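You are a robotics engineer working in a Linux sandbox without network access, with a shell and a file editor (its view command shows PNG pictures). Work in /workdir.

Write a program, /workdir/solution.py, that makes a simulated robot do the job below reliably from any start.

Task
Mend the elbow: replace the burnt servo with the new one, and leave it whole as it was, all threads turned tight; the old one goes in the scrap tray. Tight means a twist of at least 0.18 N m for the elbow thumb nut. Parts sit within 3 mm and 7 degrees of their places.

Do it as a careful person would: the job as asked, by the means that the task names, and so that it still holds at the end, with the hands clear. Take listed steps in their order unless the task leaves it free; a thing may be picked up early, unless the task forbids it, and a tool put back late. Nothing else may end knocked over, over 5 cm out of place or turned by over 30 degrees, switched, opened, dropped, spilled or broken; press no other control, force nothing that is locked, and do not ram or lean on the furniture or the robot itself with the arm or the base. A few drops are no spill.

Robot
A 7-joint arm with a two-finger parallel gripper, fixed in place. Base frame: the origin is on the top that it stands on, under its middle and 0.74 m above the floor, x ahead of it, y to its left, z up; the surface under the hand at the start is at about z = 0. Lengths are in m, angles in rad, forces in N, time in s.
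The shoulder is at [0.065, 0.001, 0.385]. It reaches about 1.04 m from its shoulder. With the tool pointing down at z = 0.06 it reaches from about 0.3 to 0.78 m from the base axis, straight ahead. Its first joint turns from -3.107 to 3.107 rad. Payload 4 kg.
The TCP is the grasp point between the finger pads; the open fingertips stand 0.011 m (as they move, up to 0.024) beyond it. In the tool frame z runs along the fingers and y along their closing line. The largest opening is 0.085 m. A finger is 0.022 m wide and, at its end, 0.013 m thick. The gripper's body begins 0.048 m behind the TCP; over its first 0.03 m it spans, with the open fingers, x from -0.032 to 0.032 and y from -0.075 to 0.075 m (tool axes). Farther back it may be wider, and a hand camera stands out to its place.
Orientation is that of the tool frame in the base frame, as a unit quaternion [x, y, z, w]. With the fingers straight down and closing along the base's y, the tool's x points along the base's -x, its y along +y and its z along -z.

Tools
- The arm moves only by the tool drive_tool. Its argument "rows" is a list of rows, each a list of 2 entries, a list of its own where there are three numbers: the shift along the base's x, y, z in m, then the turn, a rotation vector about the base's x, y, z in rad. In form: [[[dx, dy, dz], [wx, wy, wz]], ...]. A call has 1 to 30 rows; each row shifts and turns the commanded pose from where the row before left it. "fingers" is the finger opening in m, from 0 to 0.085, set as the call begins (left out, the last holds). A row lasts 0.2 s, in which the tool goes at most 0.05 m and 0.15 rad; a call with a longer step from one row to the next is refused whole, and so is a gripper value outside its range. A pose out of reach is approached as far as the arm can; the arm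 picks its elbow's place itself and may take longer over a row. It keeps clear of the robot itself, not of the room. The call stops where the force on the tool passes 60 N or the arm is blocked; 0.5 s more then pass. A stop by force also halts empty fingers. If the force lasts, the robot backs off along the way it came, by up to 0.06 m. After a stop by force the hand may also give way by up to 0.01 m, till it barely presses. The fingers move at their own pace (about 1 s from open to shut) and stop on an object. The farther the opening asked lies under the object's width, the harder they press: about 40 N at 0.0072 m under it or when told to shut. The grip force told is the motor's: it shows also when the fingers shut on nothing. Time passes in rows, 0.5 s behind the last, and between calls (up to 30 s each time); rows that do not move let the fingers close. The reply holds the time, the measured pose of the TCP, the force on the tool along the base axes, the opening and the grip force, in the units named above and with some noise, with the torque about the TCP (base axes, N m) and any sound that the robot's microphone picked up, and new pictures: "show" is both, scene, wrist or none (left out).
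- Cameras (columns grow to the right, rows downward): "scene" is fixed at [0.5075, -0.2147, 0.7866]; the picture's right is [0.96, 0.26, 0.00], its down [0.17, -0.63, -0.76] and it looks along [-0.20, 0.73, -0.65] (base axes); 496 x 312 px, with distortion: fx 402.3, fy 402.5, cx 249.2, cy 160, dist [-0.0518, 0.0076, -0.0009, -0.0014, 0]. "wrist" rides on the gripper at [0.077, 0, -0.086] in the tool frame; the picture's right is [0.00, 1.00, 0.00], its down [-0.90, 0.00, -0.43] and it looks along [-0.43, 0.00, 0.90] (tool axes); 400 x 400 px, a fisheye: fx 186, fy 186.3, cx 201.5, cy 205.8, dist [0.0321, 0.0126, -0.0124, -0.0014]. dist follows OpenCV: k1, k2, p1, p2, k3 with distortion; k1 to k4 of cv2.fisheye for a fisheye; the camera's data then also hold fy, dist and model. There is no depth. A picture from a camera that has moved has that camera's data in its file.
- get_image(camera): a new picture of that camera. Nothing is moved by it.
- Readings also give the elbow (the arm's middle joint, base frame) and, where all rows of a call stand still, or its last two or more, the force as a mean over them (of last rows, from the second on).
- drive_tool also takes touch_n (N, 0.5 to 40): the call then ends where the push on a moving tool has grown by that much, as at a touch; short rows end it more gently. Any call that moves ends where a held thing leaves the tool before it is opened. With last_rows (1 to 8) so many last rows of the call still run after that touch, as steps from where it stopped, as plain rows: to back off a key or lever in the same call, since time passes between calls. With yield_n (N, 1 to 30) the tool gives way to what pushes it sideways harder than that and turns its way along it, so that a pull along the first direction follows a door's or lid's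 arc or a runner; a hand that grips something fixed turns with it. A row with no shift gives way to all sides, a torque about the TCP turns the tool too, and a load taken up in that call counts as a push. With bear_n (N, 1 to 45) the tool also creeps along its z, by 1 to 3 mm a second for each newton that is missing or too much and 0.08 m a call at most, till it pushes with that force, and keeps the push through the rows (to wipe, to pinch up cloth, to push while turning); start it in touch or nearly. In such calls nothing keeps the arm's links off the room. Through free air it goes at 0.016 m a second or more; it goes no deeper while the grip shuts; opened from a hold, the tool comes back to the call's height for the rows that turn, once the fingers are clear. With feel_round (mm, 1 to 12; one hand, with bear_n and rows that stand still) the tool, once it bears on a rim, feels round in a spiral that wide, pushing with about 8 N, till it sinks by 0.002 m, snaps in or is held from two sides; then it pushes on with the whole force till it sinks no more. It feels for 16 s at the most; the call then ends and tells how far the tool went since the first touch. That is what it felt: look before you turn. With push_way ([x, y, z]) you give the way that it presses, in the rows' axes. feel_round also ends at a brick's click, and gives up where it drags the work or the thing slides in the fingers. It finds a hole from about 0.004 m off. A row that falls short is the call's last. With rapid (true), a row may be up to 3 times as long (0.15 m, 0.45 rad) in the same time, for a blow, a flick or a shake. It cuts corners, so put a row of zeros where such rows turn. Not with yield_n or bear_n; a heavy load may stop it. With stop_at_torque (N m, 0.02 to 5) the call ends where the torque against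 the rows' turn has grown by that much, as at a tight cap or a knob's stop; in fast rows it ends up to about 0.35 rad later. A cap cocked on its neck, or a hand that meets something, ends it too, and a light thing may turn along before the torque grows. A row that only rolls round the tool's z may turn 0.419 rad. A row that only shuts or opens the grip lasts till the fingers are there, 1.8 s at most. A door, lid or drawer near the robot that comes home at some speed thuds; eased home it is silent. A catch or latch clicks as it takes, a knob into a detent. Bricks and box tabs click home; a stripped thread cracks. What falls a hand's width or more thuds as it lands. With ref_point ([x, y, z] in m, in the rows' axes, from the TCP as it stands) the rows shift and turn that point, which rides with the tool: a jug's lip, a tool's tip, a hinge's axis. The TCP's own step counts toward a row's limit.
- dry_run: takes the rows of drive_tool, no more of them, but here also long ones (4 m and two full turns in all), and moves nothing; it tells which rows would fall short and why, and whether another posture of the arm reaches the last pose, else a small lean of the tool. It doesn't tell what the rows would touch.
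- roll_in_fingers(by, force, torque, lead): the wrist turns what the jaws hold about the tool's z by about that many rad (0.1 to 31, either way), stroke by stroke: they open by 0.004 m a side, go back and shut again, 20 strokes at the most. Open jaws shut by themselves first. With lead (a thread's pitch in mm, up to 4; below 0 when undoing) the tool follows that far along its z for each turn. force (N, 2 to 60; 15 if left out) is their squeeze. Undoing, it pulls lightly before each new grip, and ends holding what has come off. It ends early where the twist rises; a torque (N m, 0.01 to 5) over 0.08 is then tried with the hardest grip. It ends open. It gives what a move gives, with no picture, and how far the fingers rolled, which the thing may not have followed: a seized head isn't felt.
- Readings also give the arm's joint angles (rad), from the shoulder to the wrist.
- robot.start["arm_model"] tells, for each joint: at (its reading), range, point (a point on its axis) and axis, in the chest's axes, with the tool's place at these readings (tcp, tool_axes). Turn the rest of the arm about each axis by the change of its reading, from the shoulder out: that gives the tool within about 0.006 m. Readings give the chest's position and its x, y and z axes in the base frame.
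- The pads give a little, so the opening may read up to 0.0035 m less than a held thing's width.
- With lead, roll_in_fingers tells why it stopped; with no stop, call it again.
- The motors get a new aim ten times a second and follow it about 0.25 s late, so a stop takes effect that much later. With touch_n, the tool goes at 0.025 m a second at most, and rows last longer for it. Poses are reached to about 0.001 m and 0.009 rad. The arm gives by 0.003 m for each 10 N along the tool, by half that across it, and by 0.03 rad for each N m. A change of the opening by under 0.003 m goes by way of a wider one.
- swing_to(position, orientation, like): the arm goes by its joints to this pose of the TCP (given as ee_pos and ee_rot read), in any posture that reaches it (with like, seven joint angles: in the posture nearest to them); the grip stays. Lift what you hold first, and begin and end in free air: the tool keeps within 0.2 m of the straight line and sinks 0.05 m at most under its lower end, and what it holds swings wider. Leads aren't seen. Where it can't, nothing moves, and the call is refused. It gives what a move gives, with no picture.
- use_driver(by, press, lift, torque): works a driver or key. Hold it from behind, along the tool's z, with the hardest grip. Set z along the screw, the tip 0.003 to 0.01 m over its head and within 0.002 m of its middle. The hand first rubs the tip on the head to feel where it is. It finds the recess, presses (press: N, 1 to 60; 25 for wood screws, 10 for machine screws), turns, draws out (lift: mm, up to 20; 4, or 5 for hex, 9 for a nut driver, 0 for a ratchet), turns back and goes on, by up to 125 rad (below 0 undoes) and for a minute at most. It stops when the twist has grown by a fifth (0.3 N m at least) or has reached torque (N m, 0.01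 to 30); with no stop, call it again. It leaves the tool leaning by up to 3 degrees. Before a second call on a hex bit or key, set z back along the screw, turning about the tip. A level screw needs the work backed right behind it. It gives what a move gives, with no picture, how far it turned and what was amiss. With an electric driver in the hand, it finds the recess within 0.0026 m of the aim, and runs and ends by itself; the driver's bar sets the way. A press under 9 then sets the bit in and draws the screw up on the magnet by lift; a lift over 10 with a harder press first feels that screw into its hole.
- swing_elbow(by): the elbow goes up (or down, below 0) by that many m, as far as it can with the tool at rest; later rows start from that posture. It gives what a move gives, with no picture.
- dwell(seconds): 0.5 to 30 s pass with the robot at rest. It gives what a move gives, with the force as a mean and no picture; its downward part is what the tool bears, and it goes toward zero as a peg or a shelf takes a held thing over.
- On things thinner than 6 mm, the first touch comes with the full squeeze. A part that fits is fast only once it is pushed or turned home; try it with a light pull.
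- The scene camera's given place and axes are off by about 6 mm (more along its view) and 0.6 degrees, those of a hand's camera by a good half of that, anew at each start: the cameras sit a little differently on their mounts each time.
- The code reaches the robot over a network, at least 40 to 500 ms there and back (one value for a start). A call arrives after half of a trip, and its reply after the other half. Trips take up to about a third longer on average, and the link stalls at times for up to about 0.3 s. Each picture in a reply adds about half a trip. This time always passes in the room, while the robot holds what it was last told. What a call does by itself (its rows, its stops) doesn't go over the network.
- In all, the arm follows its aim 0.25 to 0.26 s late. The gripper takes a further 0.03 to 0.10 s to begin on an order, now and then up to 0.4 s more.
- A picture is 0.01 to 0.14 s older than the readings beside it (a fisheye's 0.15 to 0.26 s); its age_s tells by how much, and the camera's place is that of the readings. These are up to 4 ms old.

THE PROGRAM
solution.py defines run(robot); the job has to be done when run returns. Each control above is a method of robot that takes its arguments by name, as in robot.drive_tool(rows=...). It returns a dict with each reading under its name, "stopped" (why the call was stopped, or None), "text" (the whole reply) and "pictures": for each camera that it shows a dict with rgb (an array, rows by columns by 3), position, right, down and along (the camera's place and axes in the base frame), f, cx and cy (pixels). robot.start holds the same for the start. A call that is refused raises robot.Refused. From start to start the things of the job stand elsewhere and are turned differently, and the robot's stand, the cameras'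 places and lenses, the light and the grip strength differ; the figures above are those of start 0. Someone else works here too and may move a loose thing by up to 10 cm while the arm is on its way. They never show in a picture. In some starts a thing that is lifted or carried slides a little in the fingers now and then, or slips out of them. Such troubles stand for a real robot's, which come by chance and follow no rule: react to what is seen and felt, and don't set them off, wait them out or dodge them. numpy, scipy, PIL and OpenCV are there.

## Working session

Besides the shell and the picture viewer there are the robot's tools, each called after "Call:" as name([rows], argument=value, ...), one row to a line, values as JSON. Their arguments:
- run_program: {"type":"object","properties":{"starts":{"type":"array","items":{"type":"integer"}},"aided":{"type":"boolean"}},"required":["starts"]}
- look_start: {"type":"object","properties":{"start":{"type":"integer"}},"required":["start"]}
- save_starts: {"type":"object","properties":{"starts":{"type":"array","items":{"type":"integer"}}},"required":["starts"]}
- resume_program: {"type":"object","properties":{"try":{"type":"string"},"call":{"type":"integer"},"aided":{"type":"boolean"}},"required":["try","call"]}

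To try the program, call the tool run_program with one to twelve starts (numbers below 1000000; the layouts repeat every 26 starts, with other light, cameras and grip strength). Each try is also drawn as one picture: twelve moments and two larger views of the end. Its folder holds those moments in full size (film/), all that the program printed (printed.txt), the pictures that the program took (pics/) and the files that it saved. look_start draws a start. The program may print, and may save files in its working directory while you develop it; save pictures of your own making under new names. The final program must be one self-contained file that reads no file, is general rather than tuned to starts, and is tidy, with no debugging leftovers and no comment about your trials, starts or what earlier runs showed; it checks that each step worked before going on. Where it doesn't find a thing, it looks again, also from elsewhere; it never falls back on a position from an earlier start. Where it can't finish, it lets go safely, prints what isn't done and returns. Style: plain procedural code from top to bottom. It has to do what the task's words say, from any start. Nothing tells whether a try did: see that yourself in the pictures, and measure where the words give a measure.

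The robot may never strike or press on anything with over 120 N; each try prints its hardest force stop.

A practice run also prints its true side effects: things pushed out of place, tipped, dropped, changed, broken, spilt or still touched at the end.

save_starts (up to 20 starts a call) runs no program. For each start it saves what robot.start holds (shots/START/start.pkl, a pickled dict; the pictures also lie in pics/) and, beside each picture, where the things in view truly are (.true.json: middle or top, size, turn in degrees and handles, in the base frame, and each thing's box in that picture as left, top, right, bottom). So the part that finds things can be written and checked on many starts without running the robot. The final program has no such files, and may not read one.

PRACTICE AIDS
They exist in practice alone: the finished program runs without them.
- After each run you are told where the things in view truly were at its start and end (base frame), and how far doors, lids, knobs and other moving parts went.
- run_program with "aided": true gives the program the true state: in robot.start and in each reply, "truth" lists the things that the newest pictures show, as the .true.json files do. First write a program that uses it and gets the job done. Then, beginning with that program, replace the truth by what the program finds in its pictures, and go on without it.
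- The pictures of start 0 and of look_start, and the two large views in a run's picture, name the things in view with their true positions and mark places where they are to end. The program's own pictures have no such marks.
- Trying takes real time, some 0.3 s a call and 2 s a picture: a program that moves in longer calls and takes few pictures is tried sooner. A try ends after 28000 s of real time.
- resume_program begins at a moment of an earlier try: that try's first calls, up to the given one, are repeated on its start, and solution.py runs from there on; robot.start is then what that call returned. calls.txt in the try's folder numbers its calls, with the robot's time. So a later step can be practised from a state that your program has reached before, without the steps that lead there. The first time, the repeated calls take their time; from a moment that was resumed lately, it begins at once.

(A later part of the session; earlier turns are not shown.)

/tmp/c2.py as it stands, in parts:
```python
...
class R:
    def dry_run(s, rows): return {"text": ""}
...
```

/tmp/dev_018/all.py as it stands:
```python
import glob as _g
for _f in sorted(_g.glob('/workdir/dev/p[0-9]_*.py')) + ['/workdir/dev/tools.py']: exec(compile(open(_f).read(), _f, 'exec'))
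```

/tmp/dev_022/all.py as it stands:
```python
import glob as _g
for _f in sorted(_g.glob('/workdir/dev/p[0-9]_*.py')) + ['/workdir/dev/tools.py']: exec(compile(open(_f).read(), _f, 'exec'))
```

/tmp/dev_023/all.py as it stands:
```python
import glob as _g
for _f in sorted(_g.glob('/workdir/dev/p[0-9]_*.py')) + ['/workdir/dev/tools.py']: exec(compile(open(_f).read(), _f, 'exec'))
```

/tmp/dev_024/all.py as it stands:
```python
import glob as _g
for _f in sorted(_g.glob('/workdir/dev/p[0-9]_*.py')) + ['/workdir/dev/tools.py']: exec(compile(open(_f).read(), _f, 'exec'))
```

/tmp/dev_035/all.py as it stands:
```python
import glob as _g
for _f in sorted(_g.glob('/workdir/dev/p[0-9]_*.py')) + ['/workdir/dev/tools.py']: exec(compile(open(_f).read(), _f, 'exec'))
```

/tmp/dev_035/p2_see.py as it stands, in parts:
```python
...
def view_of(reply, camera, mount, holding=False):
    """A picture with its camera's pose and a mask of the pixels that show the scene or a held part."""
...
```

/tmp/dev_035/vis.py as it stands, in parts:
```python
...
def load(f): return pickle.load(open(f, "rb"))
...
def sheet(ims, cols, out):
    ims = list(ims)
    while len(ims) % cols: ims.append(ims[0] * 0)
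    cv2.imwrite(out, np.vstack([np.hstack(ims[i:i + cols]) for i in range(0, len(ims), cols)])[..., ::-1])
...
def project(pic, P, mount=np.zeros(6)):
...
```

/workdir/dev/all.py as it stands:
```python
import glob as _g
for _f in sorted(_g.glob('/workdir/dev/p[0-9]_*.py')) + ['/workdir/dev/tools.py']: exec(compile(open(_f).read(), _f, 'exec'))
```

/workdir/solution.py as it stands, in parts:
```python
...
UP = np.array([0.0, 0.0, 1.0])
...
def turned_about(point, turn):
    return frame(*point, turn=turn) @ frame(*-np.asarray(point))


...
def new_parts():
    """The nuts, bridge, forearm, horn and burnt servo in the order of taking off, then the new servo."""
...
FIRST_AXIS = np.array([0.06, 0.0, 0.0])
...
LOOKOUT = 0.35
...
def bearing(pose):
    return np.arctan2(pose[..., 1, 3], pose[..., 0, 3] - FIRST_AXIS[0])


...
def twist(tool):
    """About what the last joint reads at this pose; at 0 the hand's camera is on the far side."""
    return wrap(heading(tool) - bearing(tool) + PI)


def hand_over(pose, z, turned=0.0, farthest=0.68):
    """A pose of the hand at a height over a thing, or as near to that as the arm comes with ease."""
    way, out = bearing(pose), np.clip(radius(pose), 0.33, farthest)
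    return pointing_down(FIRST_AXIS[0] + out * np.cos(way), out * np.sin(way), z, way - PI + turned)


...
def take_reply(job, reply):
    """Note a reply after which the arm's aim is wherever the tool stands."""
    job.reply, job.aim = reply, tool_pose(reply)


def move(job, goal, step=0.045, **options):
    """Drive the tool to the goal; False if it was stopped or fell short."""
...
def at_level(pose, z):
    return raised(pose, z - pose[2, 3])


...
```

Call:
save_starts(starts=[207,215,181,233,189,241,259,267])

```text
shots/207: start.pkl, pics/000_scene.true.json, pics/000_wrist.true.json
shots/215: start.pkl, pics/000_scene.true.json, pics/000_wrist.true.json
shots/181: start.pkl, pics/000_scene.true.json, pics/000_wrist.true.json
shots/233: start.pkl, pics/000_scene.true.json, pics/000_wrist.true.json
shots/189: start.pkl, pics/000_scene.true.json, pics/000_wrist.true.json
shots/241: start.pkl, pics/000_scene.true.json, pics/000_wrist.true.json
shots/259: start.pkl, pics/000_scene.true.json, pics/000_wrist.true.json
shots/267: start.pkl, pics/000_scene.true.json, pics/000_wrist.true.json
```

```bash
cd /workdir; head -30 runs/035_start215/log.txt | cut -c1-260; python3 - <<'E'
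import pickle,glob,numpy as np
np.set_printoptions(suppress=True,precision=2,linewidth=200)
# posture range over all logged runs
import os
for d in sorted(glob.glob('runs/03[35]_*')+glob.glob('runs/02[1369]_*')):
    fs=sorted(glob.glob(d+'/c*.pkl'))
    if len(fs)<10: continue
    q=np.array([pickle.load(open(f,'rb'))['joint angles'] for f in fs[::6]])
    print(d[5:], 'q1',q[:,0].min().round(2),q[:,0].max().round(2),'q2',q[:,1].min().round(2),q[:,1].max().round(2),'q3',q[:,2].min().round(2),q[:,2].max().round(2),'q5',q[:,4].min().round(2),q[:,4].max().round(2))
E
```

```text
> survey 
  #1 t1 drive 1 {'fingers': 0.085} (434.0 -20.8 385.7 y-0.1 t0.1) F [1.0, 0.3, 0.3] w85.1 q7 2.38 el 0.69  mean force: [-0.15, 0.18, 0.35]
  #2 t2 drive 1 {'show': 'both'} (434.0 -20.7 385.7 y-0.1 t0.1) F [0.0, -0.8, -0.1] w85.1 q7 2.38 el 0.69  
  #3 t9 drive 10  (506.0 152.3 348.7 y-71.4 t0.2) F [-0.9, 0.8, -0.6] w85.1 q7 1.09 el 0.72  
  #4 t10 drive 1 {'show': 'wrist'} (505.9 152.3 348.7 y-71.0 t0.4) F [-0.6, 0.6, 0.5] w85.1 q7 1.09 el 0.72  
  #5 t13 drive 13  (505.8 151.0 350.2 y-161.2 t0.0) F [0.2, -0.3, 0.1] w85.1 q7 -0.33 el 0.75  
  #6 t14 drive 1 {'show': 'wrist'} (506.3 150.9 349.7 y-161.1 t0.0) F [0.2, 0.2, -0.3] w85.1 q7 -0.33 el 0.75  
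  #7 t18 drive 13  (506.7 150.8 349.4 y109.0 t0.2) F [0.7, 0.0, 0.4] w85.1 q7 -1.90 el 0.75  
  #8 t19 drive 1 {'show': 'wrist'} (506.5 150.7 349.6 y109.0 t0.2) F [-0.3, 0.3, -0.2] w85.1 q7 -1.90 el 0.75  
  < calibrate True [0.78] [ 3.3 -3.6 -2.8 -5.7  4.6  1.7] [506.5 158.7  -0. ] 45.2
  #9 t27 drive 4  (-0.8 0.6 169.6 y64.3 t0.4) F [0.5, -0.5, -0.5] w85.1 q7 -2.13 el 0.68  
  #10 t28 drive 1 {'show': 'wrist'} (-1.0 -0.0 170.2 y64.3 t0.1) F [-0.2, -0.3, -0.1] w85.1 q7 -2.13 el 0.68  
  #11 t31 drive 13  (-1.7 0.4 200.5 y154.5 t0.2) F [-0.2, -0.7, 0.1] w85.1 q7 -0.78 el 0.64  
  #12 t32 drive 1 {'show': 'wrist'} (-1.5 0.7 200.4 y154.4 t0.2) F [-0.1, -0.4, -0.1] w85.1 q7 -0.78 el 0.64  
  #13 t36 drive 13  (0.7 -0.9 159.7 y-115.6 t0.3) F [0.2, 0.2, -0.1] w85.1 q7 0.62 el 0.54  
  #14 t37 drive 1 {'show': 'wrist'} (0.5 -0.8 159.4 y-115.7 t0.3) F [-0.2, 0.0, -0.3] w85.1 q7 0.62 el 0.54  
  < calibrate True [0.81] [ 2.9 -4.4 -1.8 -6.6  5.3  2.4] [506.6 158.9  -0. ] 45.2
  < sight_tray True (274.9 55.7 0.0 y21.3 t0.1) [0.67]
  < search new servo True (-253.2 -44.0 0.0 y75.4 t0.1) TRUE (-254.3 -43.3 -0.0 y74.8 t0.1) tilt 0 shares [0.71, 0.73, 0.35]
> take_off front nut
  > grasp front nut
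    #16 t47 drive 1 {'fingers': 0.0444} (0.3 -1.0 159.5 y-115.6 t0.3) F [-0.3, 0.5, 0.1] w44.9 q7 0.62 el 0.54  mean force: [-0.07, -0.05, -0.02]
    #17 t48 drive 1  (0.2 -1.2 180.0 y-115.6 t0.3) F [-1.4, 0.0, 0.1] w44.9 q7 0.64 el 0.56  
    #18 t50 drive 9  (-0.1 -51.1 180.5 y-180.0 t0.3) F [0.2, 0.2, -0.5] w44.9 q7 -0.27 el 0.59  
    #19 t52 swing 0 {'by': 0.3} (0.4 -50.9 180.0 y-179.9 t0.2) F [-0.1, 0.3, 0.6] w44.9 q7 0.15 el 0.69  out of reach, approached as far as the arm can: row 1
    #20 t53 drive 1 {'show': 'wrist'} (0.2 -50.6 179.9 y-179.9 t0.2) F [-0.6, -0.1, -0.2] w44.9 q7 0.15 el 0.69  
    < confirm front nut True (-0.1 -50.0 94.1 y0.0 t0.1) TRUE (-0.4 -50.6 94.4 y-0.2 t0.1) tilt 0 shares [0.87]
    #21 t57 drive 15 {'touch_n': 4} (-2.1 -49.5 119.8 y-179.9 t0.4) F [0.5, -0.3, -0.3] w44.9 q7 -0.08 el 0.63  
    #22 t58 drive 1 {'show': 'wrist'} (-1.9 -49.5 120.3 y-179.9 t0.2) F [-0.4, 0.6, 0.3] w44.9 q7 -0.08 el 0.64  
    < confirm front nut True (0.1 -50.0 94.0 y-0.0 t0.1) TRUE (-0.4 -50.6 94.4 y-0.2 t0.1) tilt 0 shares [0.78]
021_start105 q1 -0.07 0.86 q2 0.24 1.06 q3 -0.19 0.65 q5 -0.6 0.18
021_start107 q1 0.11 0.92 q2 0.11 1.31 q3 -0.23 0.54 q5 -0.64 0.17
021_start108 q1 0.05 0.98 q2 0.53 1.16 q3 -0.29 0.76 q5 -0.68 0.46
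021_start111 q1 -0.04 0.75 q2 0.38 1.37 q3 -0.12 0.48 q5 -0.6 0.18
021_start113 q1 -0.06 0.89 q2 0.53 1.43 q3 -0.3 0.81 q5 -0.64 0.31
021_start114 q1 -1.91 -0.77 q2 0.35 1.36 q3 -0.35 0.88 q5 -0.77 0.49
021_start116 q1 -0.12 0.91 q2 0.45 1.41 q3 -0.32 0.55 q5 -0.64 0.36
021_start123 q1 -0.47 0.72 q2 0.48 1.13 q3 -0.31 0.8 q5 -0.58 0.6
021_start124 q1 -0.54 0.32 q2 0.53 1.38 q3 -0.02 0.83 q5 -0.74 0.03
021_start126 q1 -0.45 0.32 q2 0.53 1.3 q3 -0.11 0.84 q5 -0.73 0.15
021_start127 q1 0.12 0.82 q2 0.45 1.17 q3 -0.49 0.62 q5 -0.67 0.52
021_start129 q1 -0.62 1.48 q2 0.58 0.9 q3 -1.37 0.1 q5 -0.33 0.93
023_start130 q1 -0.52 1.23 q2 0.45 1.38 q3 -1.11 0.56 q5 -0.59 0.88
023_start131 q1 0.13 1.05 q2 0.32 1.41 q3 -0.37 0.2 q5 -0.27 0.39
023_start133 q1 0.25 0.98 q2 0.25 1.32 q3 -0.39 0.18 q5 -0.24 0.3
023_start134 q1 0.14 1.02 q2 0.34 1.18 q3 -0.41 0.75 q5 -0.66 0.44
023_start136 q1 -0.74 0.35 q2 0.4 1.34 q3 -0.92 0.88 q5 -0.78 0.6
023_start139 q1 -0.33 0.91 q2 0.56 1.43 q3 -0.43 0.73 q5 -0.65 0.37
023_start140 q1 -1.53 -1.04 q2 0.38 1.37 q3 -0.35 0.36 q5 -0.42 0.24
023_start142 q1 -0.2 0.84 q2 0.31 1.42 q3 -0.83 0.61 q5 -0.53 0.62
023_start144 q1 -0.06 0.44 q2 0.57 1.35 q3 -0.17 0.96 q5 -0.73 0.12
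023_start145 q1 -1.09 0.18 q2 0.52 1.42 q3 -0.12 1.05 q5 -0.89 0.15
023_start147 q1 0.11 0.79 q2 0.24 1.41 q3 -0.3 0.72 q5 -0.62 0.33
023_start148 q1 -0.27 0.79 q2 0.47 1.48 q3 -0.22 0.59 q5 -0.59 0.23
026_start105 q1 0.1 0.8 q2 0.24 1.44 q3 -0.38 0.2 q5 -0.24 0.48
026_start107 q1 0.36 0.92 q2 0.32 1.6 q3 -0.46 0.4 q5 -0.42 0.48
026_start123 q1 0.15 0.85 q2 0.48 1.13 q3 -0.34 0.8 q5 -0.56 0.48
026_start129 q1 -0.62 2.36 q2 0.58 1.04 q3 -1.37 0.86 q5 -2.05 0.93
026_start130 q1 -0.52 1.52 q2 0.45 1.38 q3 -1.11 0.77 q5 -0.9 0.88
026_start133 q1 -0.12 1.03 q2 0.25 1.37 q3 -0.2 0.74 q5 -0.66 0.24
026_start140 q1 -2.05 -0.77 q2 0.38 1.4 q3 -0.22 0.89 q5 -0.89 0.25
026_start144 q1 -0.07 0.4 q2 0.57 1.35 q3 -0.22 0.96 q5 -0.79 0.45
029_start183 q1 -0.2 0.76 q2 0.49 1.08 q3 -0.82 0.27 q5 -0.66 0.64
029_start184 q1 -1.3 -0.13 q2 0.3 1.54 q3 -0.44 0.59 q5 -0.71 0.48
029_start185 q1 -1.19 0.99 q2 0.12 1.47 q3 -0.96 0.7 q5 -0.71 0.76
029_start186 q1 -0.2 0.83 q2 0.56 1.16 q3 -0.82 0.58 q5 -0.96 0.77
029_start187 q1 -2.24 -0.96 q2 0.39 1.32 q3 -0.43 0.5 q5 -0.53 0.43
029_start188 q1 -0.93 -0.15 q2 0.5 1.33 q3 -0.36 0.41 q5 -0.4 0.48
029_start189 q1 -1.31 0.82 q2 0.44 1.43 q3 -1.55 0.48 q5 -0.64 0.97
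029_start190 q1 -1.75 -0.52 q2 0.5 1.28 q3 -0.62 0.29 q5 -0.72 0.65
029_start191 q1 -0.34 0.56 q2 0.5 1.42 q3 -0.6 0.63 q5 -0.73 0.75
029_start192 q1 -1.77 -1.2 q2 0.45 0.8 q3 0.05 0.17 q5 -0.17 -0.03
033_start193 q1 0.64 1.44 q2 0.29 1.4 q3 -0.48 0.29 q5 -0.32 0.83
033_start194 q1 -0.05 0.75 q2 0.43 1.44 q3 -0.35 1.03 q5 -0.62 0.36
033_start195 q1 0.67 1.51 q2 0.36 1.31 q3 -0.26 0.6 q5 -0.55 0.27
033_start196 q1 -0.18 0.52 q2 0.47 1.39 q3 -0.38 0.68 q5 -0.79 0.36
033_start197 q1 -0.98 0.43 q2 0.56 1.42 q3 -0.1 0.88 q5 -0.79 0.09
033_start198 q1 0.27 1.33 q2 0.32 1.04 q3 -0.58 0.4 q5 -0.64 0.59
033_start199 q1 -0.75 0.59 q2 0.46 1.41 q3 -1.14 0.74 q5 -0.64 0.71
033_start200 q1 -0.24 0.18 q2 0.36 1.35 q3 -0.82 0.4 q5 -0.4 0.3
033_start201 q1 -0.64 0.58 q2 0.44 0.87 q3 -0.31 0.47 q5 -0.68 0.32
033_start202 q1 -0.67 -0.07 q2 0.28 1.38 q3 -0.22 0.38 q5 -0.43 0.22
033_start203 q1 0.28 1.46 q2 0.12 1.51 q3 -1.05 0.81 q5 -0.56 0.89
033_start204 q1 -0.45 0.32 q2 0.58 1.3 q3 -0.14 0.9 q5 -0.75 0.12
035_start205 q1 -0.04 1.25 q2 0.52 1.23 q3 -0.22 0.96 q5 -0.92 0.23
035_start206 q1 -2.01 -0.89 q2 0.36 1.39 q3 -0.51 0.97 q5 -0.86 0.72
035_start208 q1 0.5 1.7 q2 0.43 1.28 q3 -0.5 0.73 q5 -0.86 0.55
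035_start209 q1 0.09 0.85 q2 0.45 1.43 q3 -0.35 0.63 q5 -0.56 0.48
035_start210 q1 -0.98 0.1 q2 0.32 1.28 q3 -0.12 0.9 q5 -0.79 0.14
035_start211 q1 -0.13 1.0 q2 0.5 1.39 q3 -0.33 0.68 q5 -0.59 0.36
035_start212 q1 0.3 1.08 q2 0.39 1.27 q3 -0.44 0.69 q5 -0.6 0.47
035_start213 q1 -1.7 -0.91 q2 0.38 1.35 q3 -0.32 0.35 q5 -0.44 0.3
035_start214 q1 -1.17 0.32 q2 0.34 1.35 q3 -0.22 0.83 q5 -0.7 0.23
035_start215 q1 2.07 3.06 q2 -1.46 -0.16 q3 1.4 2.7 q5 0.14 1.73
035_start216 q1 -1.36 -0.55 q2 0.44 1.43 q3 -0.18 0.45 q5 -0.55 0.22
```

```bash
cd /workdir; python3 - <<'E'
import pickle,glob,numpy as np
np.set_printoptions(suppress=True,precision=2,linewidth=200)
for s in [207, 215, 181, 233, 189, 241, 259, 267]:
    r=pickle.load(open(f'shots/{s}/start.pkl','rb'))
    print(s,np.array(r['joint angles']),np.array(r['elbow']),np.array(r['ee_pos']),np.array(r['ee_rot']))
E
grep -n "" runs/035_start207/printed.txt | head; cat dev/tools.py | head -60; cat dev/p1_model.py | head -80
```

```text
207 [ 1.61  0.49 -0.15  1.62  0.08  1.04  1.35] [0.06 0.2  0.76] [-0.01  0.46  0.29] [0. 1. 0. 0.]
215 [ 2.09 -0.76  1.4   1.75  0.74  1.56  2.38] [ 0.21 -0.24  0.69] [ 0.43 -0.02  0.39] [0. 1. 0. 0.]
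181 [ 0.13  0.56 -0.58  1.45  0.31  1.23  2.4 ] [0.27 0.02 0.74] [0.49 0.23 0.33] [0. 1. 0. 0.]
233 [ 1.23  0.27 -0.07  1.68  0.02  1.2   1.84] [0.1  0.1  0.79] [0.17 0.39 0.37] [0. 1. 0. 0.]
189 [-0.73  0.84 -1.55  1.55  0.84  1.56  2.33] [ 0.28 -0.21  0.67] [0.5  0.02 0.36] [0. 1. 0. 0.]
241 [-0.52  0.7  -1.06  1.6   0.64  1.22  2.48] [ 0.29 -0.14  0.71] [0.52 0.05 0.3 ] [0. 1. 0. 0.]
259 [ 0.2   0.52 -0.49  1.4   0.25  1.29  2.44] [0.26 0.03 0.75] [0.49 0.23 0.36] [0. 1. 0. 0.]
267 [ 0.79  0.36 -0.12  1.6   0.04  1.19  2.22] [0.17 0.1  0.78] [0.34 0.34 0.35] [0. 1. 0. 0.]
1:Stopped, as the hand can't rise. Not done: put the burnt servo in the scrap tray; fit the new servo; fit the horn; fit the forearm; fit the bridge; fit the back nut; fit the front nut.
2:calls 2 cpu 1
import pickle, glob, json, os, sys, time
np.set_printoptions(suppress=True, linewidth=200)
def load(f): return pickle.load(open(f, "rb"))
def sheet(ims, cols, out="pics/t.png"):
    ims = list(ims)
    while len(ims) % cols: ims.append(ims[0] * 0)
    cv2.imwrite(out, np.vstack([np.hstack(ims[i:i + cols]) for i in range(0, len(ims), cols)])[..., ::-1].astype(np.uint8))
def overlay(view, things, centre, half=45, size=400, others=(), mount=None, draw=True):
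    k = size / (2 * half)
    c = project(view, np.array(centre, float), mount)
    M = np.array([[k, 0, -(c[0] - half) * k], [0, k, -(c[1] - half) * k]])
    im = cv2.warpAffine(view.lens["rgb"], M, (size, size), flags=cv2.INTER_CUBIC)
    for shape, pose in things if draw else []:
        P = apply(pose, edges_of(shape)[0])
        P = P[~hidden(P, camera_pose(view, mount)[:3, 3], [*things, *others])]
        for u in project(view, P, mount):
            u = (u - c + half) * k
            cv2.circle(im, (int(u[0] * 16), int(u[1] * 16)), 14, (0, 255, 0), -1, cv2.LINE_AA, 4)
    return im
def ortho(view, T, z, xr, yr, res, grid=0.005):
    X, Y = np.meshgrid(np.arange(xr[0], xr[1], res), np.arange(yr[1], yr[0], -res))
    uv = project(view, apply(T, np.stack([X, Y, X * 0 + z], -1))).astype(np.float32)
    im = cv2.remap(view.lens["rgb"], uv[..., 0], uv[..., 1], cv2.INTER_CUBIC)
    if grid:
        for x in np.arange(np.ceil(xr[0] / grid) * grid, xr[1], grid):
            for y in np.arange(np.ceil(yr[0] / grid) * grid, yr[1], grid):
                big = abs(x / grid / 4 - round(x / grid / 4)) < 1e-6 and abs(y / grid / 4 - round(y / grid / 4)) < 1e-6
                cv2.circle(im, (int(round((x - xr[0]) / res)), int(round((yr[1] - y) / res))), 2 if big else 1, (0, 0, 255) if big else (0, 200, 0), -1)
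    return im

def tpose(t, name=None):
    """truth -> pose of my part frame"""
    n = t["name"]; yaw = np.radians(t["yaw"])
    if "top" in t: return frame(*t["top"][:2], 0, yaw)
    T = frame(*t["centre"], yaw)
    off = {"horn": (0, 0, -.01), "servo": (0, 0, -.022), "forearm": (-.015, 0, -.012), "bridge": (0, 0, -.005), "nut": (0, 0, -.0075), "leaflet": (0,0,0), "flange": (0,0,0)}
    for k, o in off.items():
        if k in n: return T @ frame(*o)
    return T
SH = {"horn": HORN, "servo": SERVO, "forearm": FOREARM, "bridge": BRIDGE, "nut": NUT, "scrap": TRAY}
def shape_of(n):
    for k, v in SH.items():
        if k in n: return v
def classes(v):
    C={'wood':(90,70,30),'white':(255,255,255),'grey':(120,160,120),'dark':(120,0,160),'orange':(255,150,0),'red':(255,0,0)}
    im=np.zeros(v.rgb.shape)
    for k,c in C.items():
        a=v.colours[k][...,None]*(0.5 if k=='grey' else 1); im=im*(1-a)+a*np.array(c)
    return (im*v.clear[...,None]).astype(np.uint8)
ELB = JIG + shifted(SERVO,-.011,0,.022)+shifted(HORN,0,0,.059)+shifted(FOREARM,.05,0,.071)+shifted(BRIDGE,0,0,.084)+shifted(NUT,0,.05,.094)+shifted(NUT,0,-.05,.094)
def err(T, G, sym=2*PI):
    d=(inverse(G)@T); return np.round(np.r_[d[:3,3]*1000, np.degrees((yaw_of(d)+sym/2)%sym-sym/2)],1)
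def tru(r,name):
    return [t for t in r if name in t['name']]
def job_at(run, c):
    job = SimpleNamespace(**load(f"runs/{run}/survey.pkl")); r = load(f"runs/{run}/c{c:03d}.pkl"); st = r["_state"]
    job.mount, job.jig, job.tray, job.grip, job.width, job.held = st["mount"], st["jig"], st["tray"], st["grip"], st["width"], None
    job.parts, job.blocked, job.tried = new_parts(), [], []
    for p in job.parts:
        p.pose = st["poses"][p.name]
"""Replace the burnt servo of the elbow joint with the new one."""
from itertools import product
from types import SimpleNamespace

import cv2
import numpy as np
from scipy import ndimage
from scipy.spatial.transform import Rotation

PI = np.pi
UP = np.array([0.0, 0.0, 1.0])
SIDES = (-1, 1)


# ---------------------------------------------------------------- poses

def frame(x=0.0, y=0.0, z=0.0, yaw=0.0, turn=(0, 0, 0)):
    """A 4 x 4 pose: turned by a rotation vector, then about z, then shifted."""
    pose = np.eye(4)
    pose[:3, :3] = (Rotation.from_rotvec([0, 0, yaw]) * Rotation.from_rotvec(turn)).as_matrix()
    pose[:3, 3] = x, y, z
    return pose


def apply(pose, points):
    return np.asarray(points, float) @ pose[:3, :3].T + pose[:3, 3]


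def apply_each(poses, points):
    return points @ poses[:, :3, :3].transpose(0, 2, 1) + poses[:, None, :3, 3]


def inverse(pose):
    return np.linalg.inv(pose)


def raised(pose, by):
    return frame(z=by) @ pose


def wrap(angle):
    return (angle + PI) % (2 * PI) - PI


def yaw_of(pose):
    return np.arctan2(-pose[..., 0, 1], pose[..., 1, 1])


def tilt(pose):
    return np.arccos(np.clip(pose[..., 2, 2], -1, 1))


def turned_about(point, turn):
    return frame(*point, turn=turn) @ frame(*-np.asarray(point))


def turn_between(a, b):
    return Rotation.from_matrix(b[:3, :3] @ a[:3, :3].T).as_rotvec()


def distance(a, b):
    return np.linalg.norm(a[:3, 3] - b[:3, 3])


def angle(a, b):
    return np.linalg.norm(turn_between(a, b))


def grid(*axes):
    return np.stack(np.meshgrid(*axes, indexing="ij"), -1).reshape(-1, len(axes))


# ---------------------------------------------------------------- shapes

ANGLES = np.radians(np.arange(0, 360, 15))
NORMALS = np.stack([np.cos(ANGLES), np.sin(ANGLES)], 1)


def disc(radius, x=0.0, y=0.0):
    return [(x, y, radius)]
```

Call:
look_start(start=207)

```text
t: 0.0
ee_pos: [-0.0102, 0.4596, 0.2885]
ee_rot: [0.0, 1.0, 0.0, 0.0]
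contact_force: [-0.3, -0.6, 1.1]
wrist_torque: [0.03, 0.02, 0.0]
gripper_width: 0.0851
grip_force: 0.1
joint angles: [1.614, 0.489, -0.155, 1.62, 0.084, 1.04, 1.346]
elbow: [0.0554, 0.1986, 0.7565]
chest position: [0.0, 0.0001, 0.3848]
chest axes: [[1.0, 0.0, 0.0], [0.0, 1.0, 0.0], [0.0, 0.0, 1.0]]
pictures: runs/037_start207/pics/000_scene.png, runs/037_start207/pics/000_wrist.png
```

View /workdir/runs/037_start207/pics/000_scene.png

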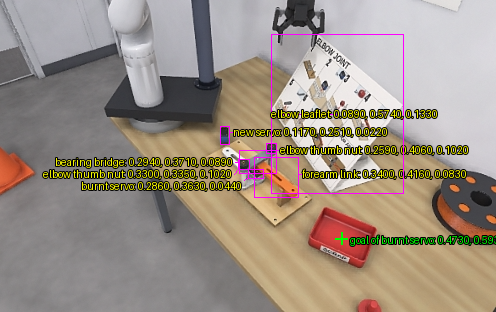

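```bash
cd /workdir; cat > /tmp/pole.py <<'E'
exec(open('dev/all.py').read())
ims=[]
for s in [207,215,0,21,10,36]:
    r=load(f'shots/{s}/start.pkl')
    v=view_of(r,'scene',np.zeros(6))
    im=cv2.resize(r['pictures']['scene']['rgb'],None,fx=1.3,fy=1.3)
    for p,c in (((0.06,0,0.1),(255,0,0)),((0.06,0,0.385),(255,0,0)),((0,0,0),(0,255,0)),((0,0.2,0.1),(0,0,255)),((-0.1,0.1,0.1),(255,0,255))):
        u=project(v,np.array(p,float))*1.3
        cv2.circle(im,(int(u[0]),int(u[1])),3,c,-1)
    ims.append(im); print(s,r['pictures']['scene']['position'])
sheet(ims,2)
E
python3 /tmp/pole.py
```

```text
207 [0.9643 0.4075 0.7311]
215 [ 0.4951 -0.5529  0.611 ]
0 [ 0.5075 -0.2147  0.7866]
21 [ 0.294  -0.3325  0.607 ]
10 [ 0.0729 -1.4309  1.0689]
36 [-0.506  -0.3353  0.67  ]
```

View /workdir/pics/t.png

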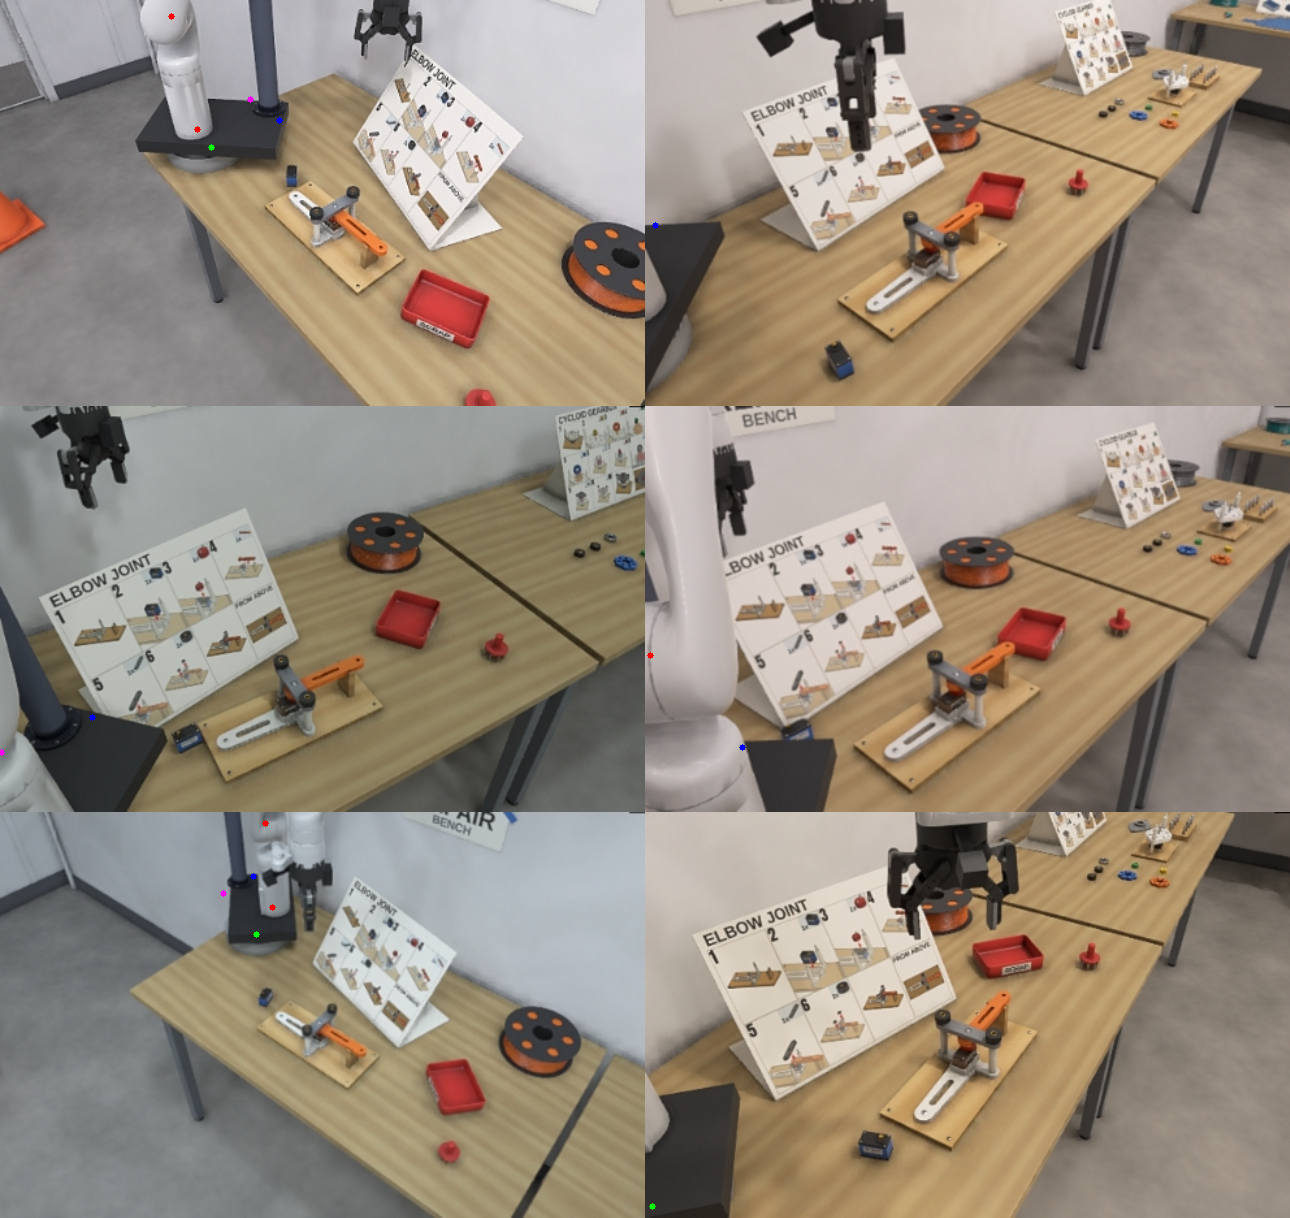

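Call:
save_starts(starts=[1000,1001,1002,1003,1004,1005,1006,1007,1008,1009,1010,1011,1012,1013,1014,1015,1016,1017,1018,1019])

```text
shots/1000: start.pkl, pics/000_scene.true.json, pics/000_wrist.true.json
shots/1001: start.pkl, pics/000_scene.true.json, pics/000_wrist.true.json
shots/1002: start.pkl, pics/000_scene.true.json, pics/000_wrist.true.json
shots/1003: start.pkl, pics/000_scene.true.json, pics/000_wrist.true.json
shots/1004: start.pkl, pics/000_scene.true.json, pics/000_wrist.true.json
shots/1005: start.pkl, pics/000_scene.true.json, pics/000_wrist.true.json
shots/1006: start.pkl, pics/000_scene.true.json, pics/000_wrist.true.json
shots/1007: start.pkl, pics/000_scene.true.json, pics/000_wrist.true.json
shots/1008: start.pkl, pics/000_scene.true.json, pics/000_wrist.true.json
shots/1009: start.pkl, pics/000_scene.true.json, pics/000_wrist.true.json
shots/1010: start.pkl, pics/000_scene.true.json, pics/000_wrist.true.json
shots/1011: start.pkl, pics/000_scene.true.json, pics/000_wrist.true.json
shots/1012: start.pkl, pics/000_scene.true.json, pics/000_wrist.true.json
shots/1013: start.pkl, pics/000_scene.true.json, pics/000_wrist.true.json
shots/1014: start.pkl, pics/000_scene.true.json, pics/000_wrist.true.json
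shots/1015: start.pkl, pics/000_scene.true.json, pics/000_wrist.true.json
shots/1016: start.pkl, pics/000_scene.true.json, pics/000_wrist.true.json
shots/1017: start.pkl, pics/000_scene.true.json, pics/000_wrist.true.json
shots/1018: start.pkl, pics/000_scene.true.json, pics/000_wrist.true.json
shots/1019: start.pkl, pics/000_scene.true.json, pics/000_wrist.true.json
```

Call:
save_starts(starts=[1020,1021,1022,1023,1024,1025,1026,1027,1028,1029,1030,1031,1032,1033,1034,1035,1036,1037,1038,1039])

```text
shots/1020: start.pkl, pics/000_scene.true.json, pics/000_wrist.true.json
shots/1021: start.pkl, pics/000_scene.true.json, pics/000_wrist.true.json
shots/1022: start.pkl, pics/000_scene.true.json, pics/000_wrist.true.json
shots/1023: start.pkl, pics/000_scene.true.json, pics/000_wrist.true.json
shots/1024: start.pkl, pics/000_scene.true.json, pics/000_wrist.true.json
shots/1025: start.pkl, pics/000_scene.true.json, pics/000_wrist.true.json
shots/1026: start.pkl, pics/000_scene.true.json, pics/000_wrist.true.json
shots/1027: start.pkl, pics/000_scene.true.json, pics/000_wrist.true.json
shots/1028: start.pkl, pics/000_scene.true.json, pics/000_wrist.true.json
shots/1029: start.pkl, pics/000_scene.true.json, pics/000_wrist.true.json
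shots/1030: start.pkl, pics/000_scene.true.json, pics/000_wrist.true.json
shots/1031: start.pkl, pics/000_scene.true.json, pics/000_wrist.true.json
shots/1032: start.pkl, pics/000_scene.true.json, pics/000_wrist.true.json
shots/1033: start.pkl, pics/000_scene.true.json, pics/000_wrist.true.json
shots/1034: start.pkl, pics/000_scene.true.json, pics/000_wrist.true.json
shots/1035: start.pkl, pics/000_scene.true.json, pics/000_wrist.true.json
shots/1036: start.pkl, pics/000_scene.true.json, pics/000_wrist.true.json
shots/1037: start.pkl, pics/000_scene.true.json, pics/000_wrist.true.json
shots/1038: start.pkl, pics/000_scene.true.json, pics/000_wrist.true.json
shots/1039: start.pkl, pics/000_scene.true.json, pics/000_wrist.true.json
```

Call:
save_starts(starts=[1040,1041,1042,1043,1044,1045,1046,1047,1048,1049,1050,1051,1052,1053,1054,1055,1056,1057,1058,1059])

```text
shots/1040: start.pkl, pics/000_scene.true.json, pics/000_wrist.true.json
shots/1041: start.pkl, pics/000_scene.true.json, pics/000_wrist.true.json
shots/1042: start.pkl, pics/000_scene.true.json, pics/000_wrist.true.json
shots/1043: start.pkl, pics/000_scene.true.json, pics/000_wrist.true.json
shots/1044: start.pkl, pics/000_scene.true.json, pics/000_wrist.true.json
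shots/1045: start.pkl, pics/000_scene.true.json, pics/000_wrist.true.json
shots/1046: start.pkl, pics/000_scene.true.json, pics/000_wrist.true.json
shots/1047: start.pkl, pics/000_scene.true.json, pics/000_wrist.true.json
shots/1048: start.pkl, pics/000_scene.true.json, pics/000_wrist.true.json
shots/1049: start.pkl, pics/000_scene.true.json, pics/000_wrist.true.json
shots/1050: start.pkl, pics/000_scene.true.json, pics/000_wrist.true.json
shots/1051: start.pkl, pics/000_scene.true.json, pics/000_wrist.true.json
shots/1052: start.pkl, pics/000_scene.true.json, pics/000_wrist.true.json
shots/1053: start.pkl, pics/000_scene.true.json, pics/000_wrist.true.json
shots/1054: start.pkl, pics/000_scene.true.json, pics/000_wrist.true.json
shots/1055: start.pkl, pics/000_scene.true.json, pics/000_wrist.true.json
shots/1056: start.pkl, pics/000_scene.true.json, pics/000_wrist.true.json
shots/1057: start.pkl, pics/000_scene.true.json, pics/000_wrist.true.json
shots/1058: start.pkl, pics/000_scene.true.json, pics/000_wrist.true.json
shots/1059: start.pkl, pics/000_scene.true.json, pics/000_wrist.true.json
```

Call:
save_starts(starts=[1060,1061,1062,1063,1064,1065,1066,1067,1068,1069,1070,1071,1072,1073,1074,1075,1076,1077,1078,1079])

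```text
shots/1060: start.pkl, pics/000_scene.true.json, pics/000_wrist.true.json
shots/1061: start.pkl, pics/000_scene.true.json, pics/000_wrist.true.json
shots/1062: start.pkl, pics/000_scene.true.json, pics/000_wrist.true.json
shots/1063: start.pkl, pics/000_scene.true.json, pics/000_wrist.true.json
shots/1064: start.pkl, pics/000_scene.true.json, pics/000_wrist.true.json
shots/1065: start.pkl, pics/000_scene.true.json, pics/000_wrist.true.json
shots/1066: start.pkl, pics/000_scene.true.json, pics/000_wrist.true.json
shots/1067: start.pkl, pics/000_scene.true.json, pics/000_wrist.true.json
shots/1068: start.pkl, pics/000_scene.true.json, pics/000_wrist.true.json
shots/1069: start.pkl, pics/000_scene.true.json, pics/000_wrist.true.json
shots/1070: start.pkl, pics/000_scene.true.json, pics/000_wrist.true.json
shots/1071: start.pkl, pics/000_scene.true.json, pics/000_wrist.true.json
shots/1072: start.pkl, pics/000_scene.true.json, pics/000_wrist.true.json
shots/1073: start.pkl, pics/000_scene.true.json, pics/000_wrist.true.json
shots/1074: start.pkl, pics/000_scene.true.json, pics/000_wrist.true.json
shots/1075: start.pkl, pics/000_scene.true.json, pics/000_wrist.true.json
shots/1076: start.pkl, pics/000_scene.true.json, pics/000_wrist.true.json
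shots/1077: start.pkl, pics/000_scene.true.json, pics/000_wrist.true.json
shots/1078: start.pkl, pics/000_scene.true.json, pics/000_wrist.true.json
shots/1079: start.pkl, pics/000_scene.true.json, pics/000_wrist.true.json
```

Call:
save_starts(starts=[1080,1081,1082,1083,1084,1085,1086,1087,1088,1089,1090,1091,1092,1093,1094,1095,1096,1097,1098,1099])

```text
shots/1080: start.pkl, pics/000_scene.true.json, pics/000_wrist.true.json
shots/1081: start.pkl, pics/000_scene.true.json, pics/000_wrist.true.json
shots/1082: start.pkl, pics/000_scene.true.json, pics/000_wrist.true.json
shots/1083: start.pkl, pics/000_scene.true.json, pics/000_wrist.true.json
shots/1084: start.pkl, pics/000_scene.true.json, pics/000_wrist.true.json
shots/1085: start.pkl, pics/000_scene.true.json, pics/000_wrist.true.json
shots/1086: start.pkl, pics/000_scene.true.json, pics/000_wrist.true.json
shots/1087: start.pkl, pics/000_scene.true.json, pics/000_wrist.true.json
shots/1088: start.pkl, pics/000_scene.true.json, pics/000_wrist.true.json
shots/1089: start.pkl, pics/000_scene.true.json, pics/000_wrist.true.json
shots/1090: start.pkl, pics/000_scene.true.json, pics/000_wrist.true.json
shots/1091: start.pkl, pics/000_scene.true.json, pics/000_wrist.true.json
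shots/1092: start.pkl, pics/000_scene.true.json, pics/000_wrist.true.json
shots/1093: start.pkl, pics/000_scene.true.json, pics/000_wrist.true.json
shots/1094: start.pkl, pics/000_scene.true.json, pics/000_wrist.true.json
shots/1095: start.pkl, pics/000_scene.true.json, pics/000_wrist.true.json
shots/1096: start.pkl, pics/000_scene.true.json, pics/000_wrist.true.json
shots/1097: start.pkl, pics/000_scene.true.json, pics/000_wrist.true.json
shots/1098: start.pkl, pics/000_scene.true.json, pics/000_wrist.true.json
shots/1099: start.pkl, pics/000_scene.true.json, pics/000_wrist.true.json
```

```bash
cd /workdir; cat > /tmp/post.py <<'E'
import pickle,glob,numpy as np,json
np.set_printoptions(suppress=True,precision=2,linewidth=200)
n=0; B=[]
for f in sorted(glob.glob('shots/*/start.pkl'),key=lambda s:int(s.split('/')[1])):
    r=pickle.load(open(f,'rb')); q=np.array(r['joint angles']); p=np.array(r['ee_pos']); n+=1
    b=np.arctan2(p[1],p[0]-.06)
    t=json.load(open(f.replace('start.pkl','pics/000_scene.true.json')))
    t=t if isinstance(t,list) else t.get('things',t)
    c=[x['centre'] for x in t if x['name']=='burnt servo']
    jb=np.arctan2(c[0][1],c[0][0]-.06) if c else np.nan
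    B.append((b,jb,p[2]))
    if q[1]<0.1 or abs(q[2])>1.2 or abs(q[4])>1 or q[5]<0.5 or abs(b)>1.55 or abs(r['ee_rot'][0])>0.05: print(f.split('/')[1],q,np.array(r['elbow']),p,np.array(r['ee_rot']),'bearing %.2f jig %.2f'%(b,jb))
B=np.array(B); print(n,np.nanmin(B,0),np.nanmax(B,0))
E
python3 /tmp/post.py
```

```text
0 [ 1.68  0.41 -0.2   1.41  0.08  1.33  1.26] [0.05 0.17 0.77] [-0.05  0.46  0.39] [0. 1. 0. 0.] bearing 1.81 jig 1.01
11 [ 1.59  0.34 -0.09  1.63  0.03  1.17  1.45] [0.06 0.14 0.78] [0.02 0.43 0.35] [0. 1. 0. 0.] bearing 1.66 jig 1.01
12 [-0.76  0.43 -1.32  1.71  0.43  1.34  2.5 ] [ 0.18 -0.12  0.77] [0.42 0.06 0.39] [0. 1. 0. 0.] bearing 0.18 jig 0.33
21 [ 1.67  0.49 -0.24  1.56  0.13  1.1   1.2 ] [0.05 0.2  0.76] [-0.06  0.46  0.31] [0. 1. 0. 0.] bearing 1.83 jig 1.01
26 [ 1.45  0.41 -0.21  1.51  0.09  1.23  1.43] [0.08 0.17 0.77] [0.05 0.46 0.36] [ 0.02  1.   -0.    0.  ] bearing 1.60 jig 1.01
27 [-0.79  0.74 -1.27  1.61  0.73  1.34  2.56] [ 0.25 -0.21  0.7 ] [ 0.5  -0.03  0.32] [0. 1. 0. 0.] bearing -0.08 jig 0.33
36 [-1.58  0.39  0.07  1.49 -0.03  1.27 -1.49] [ 0.05 -0.16  0.77] [ 0.03 -0.46  0.37] [0. 1. 0. 0.] bearing -1.63 jig -1.39
189 [-0.73  0.84 -1.55  1.55  0.84  1.56  2.33] [ 0.28 -0.21  0.67] [0.5  0.02 0.36] [0. 1. 0. 0.] bearing 0.04 jig 0.33
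207 [ 1.61  0.49 -0.15  1.62  0.08  1.04  1.35] [0.06 0.2  0.76] [-0.01  0.46  0.29] [0. 1. 0. 0.] bearing 1.72 jig 1.01
215 [ 2.09 -0.76  1.4   1.75  0.74  1.56  2.38] [ 0.21 -0.24  0.69] [ 0.43 -0.02  0.39] [0. 1. 0. 0.] bearing -0.06 jig 0.33
1019 [-1.98  0.51  0.08  1.55 -0.04  1.09 -1.07] [-0.03 -0.19  0.75] [-0.15 -0.43  0.3 ] [0. 1. 0. 0.] bearing -2.03 jig -1.39
1022 [-1.59  0.41  0.06  1.47 -0.03  1.26 -1.48] [ 0.05 -0.17  0.77] [ 0.03 -0.47  0.36] [0. 1. 0. 0.] bearing -1.63 jig -0.99
1023 [ 2.15 -0.79  1.41  1.76  0.78  1.55  2.32] [ 0.23 -0.24  0.69] [ 0.44 -0.01  0.37] [0. 1. 0. 0.] bearing -0.02 jig 0.33
1024 [-1.92  0.45  0.05  1.46 -0.02  1.24 -1.16] [-0.01 -0.17  0.77] [-0.12 -0.44  0.35] [0. 1. 0. 0.] bearing -1.95 jig -1.39
1051 [ 1.55  0.42 -0.12  1.55  0.05  1.18  1.46] [0.07 0.17 0.77] [0.03 0.46 0.34] [0. 1. 0. 0.] bearing 1.63 jig 1.01
1080 [-0.62  0.58 -1.37  1.59  0.57  1.44  2.34] [ 0.24 -0.14  0.74] [0.45 0.09 0.39] [0. 1. 0. 0.] bearing 0.23 jig -0.01
1087 [ 1.63  0.52 -0.13  1.53  0.07  1.09  1.36] [0.05 0.21 0.75] [-0.01  0.48  0.3 ] [0. 1. 0. 0.] bearing 1.72 jig 1.01
1091 [ 1.72  0.42 -0.11  1.45  0.05  1.28  1.31] [0.04 0.17 0.77] [-0.04  0.46  0.37] [0. 1. 0. 0.] bearing 1.80 jig 1.01
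148 [-2.03 -1.58  0.29] [1.83 1.01 0.39]
```

```bash
cd /workdir; cat dev/build.sh; cat dev/ed.py; cat > dev/extra_t.py <<'E'

def _q(job, what):
    print(what, np.round(job.reply["joint angles"], 2), np.round(job.reply["ee_pos"], 3), job.reply["stopped"], flush=True)
def _run(robot):
    job = SimpleNamespace(robot=robot, parts=new_parts(), mount=np.zeros(6), jig=None, tray=None, held=None, tried=[], blocked=[])
    take_reply(job, robot.start); _q(job, "start")
    print(robot.dry_run(rows=[[[0, 0, 0.07], [0, 0, 0]]])["text"][:300])
    back = min(1.4 - bearing(job.aim), 0)
    ok = move(job, at_level(turned_about(FIRST_AXIS, back * UP) @ job.aim, max(job.aim[2, 3], LOOKOUT + 0.01))); _q(job, f"rise {ok}")
    q = job.reply["joint angles"]
    if q[1] < 0:
        tool = hand_over(job.aim, 0.42, farthest=0.4, turned=np.clip(twist(job.aim), -1.5, 1.5))
        ok = move(job, tool); _q(job, f"in {ok}")
        take_reply(job, robot.swing_elbow(by=0.3)); _q(job, "elbow")
        q = job.reply["joint angles"]
        r = robot.swing_to(position=job.reply["ee_pos"], orientation=job.reply["ee_rot"], like=[bearing(job.aim), 0.2, 0, q[3], 0, q[5], twist(job.aim)])
        take_reply(job, r); _q(job, "swing"); print(r["text"][:600])
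E
dev/build.sh dev dev/extra_t.py; tail -5 solution.py | cut -c1-100
```

```text
#!/bin/bash
# build.sh [dev] [extra.py]
cd /workdir; cat dev/p[0-9]_*.py > solution.py
if [ "$1" = dev ]; then [ -n "$2" ] && cat $2 >> solution.py; cat dev/wrap.py >> solution.py; fi
python3 -c "import ast;ast.parse(open('solution.py').read())" && wc -l solution.py
import re
def sub(f, old, new, count=1):
    p = f"/workdir/dev/{f}"; s = open(p).read()
    assert s.count(old) >= 1, (f, old[:60]); assert count != 1 or s.count(old) == 1, (f, "many", old[:60])
    open(p, "w").write(s.replace(old, new))
def func(f, name, new):
    """replace a top-level def"""
    p = f"/workdir/dev/{f}"; s = open(p).read()
    m = re.search(rf"^def {name}\(.*?(?=\n\n\n|\n*\Z)", s, re.S | re.M); assert m, name
    s = s[:m.start()] + new.strip("\n") + s[m.end():]
    open(p, "w").write(re.sub(r"\n{4,}", "\n\n\n", s))
1770 solution.py
def run(robot):
    _L.f = open("log.txt", "w")
    try: _run(_Proxy(robot))
    except Exception: _log(_tb.format_exc()); print(_tb.format_exc()[-700:])
    print("calls", _L.n, "cpu %.0f" % _tm.process_time())
```

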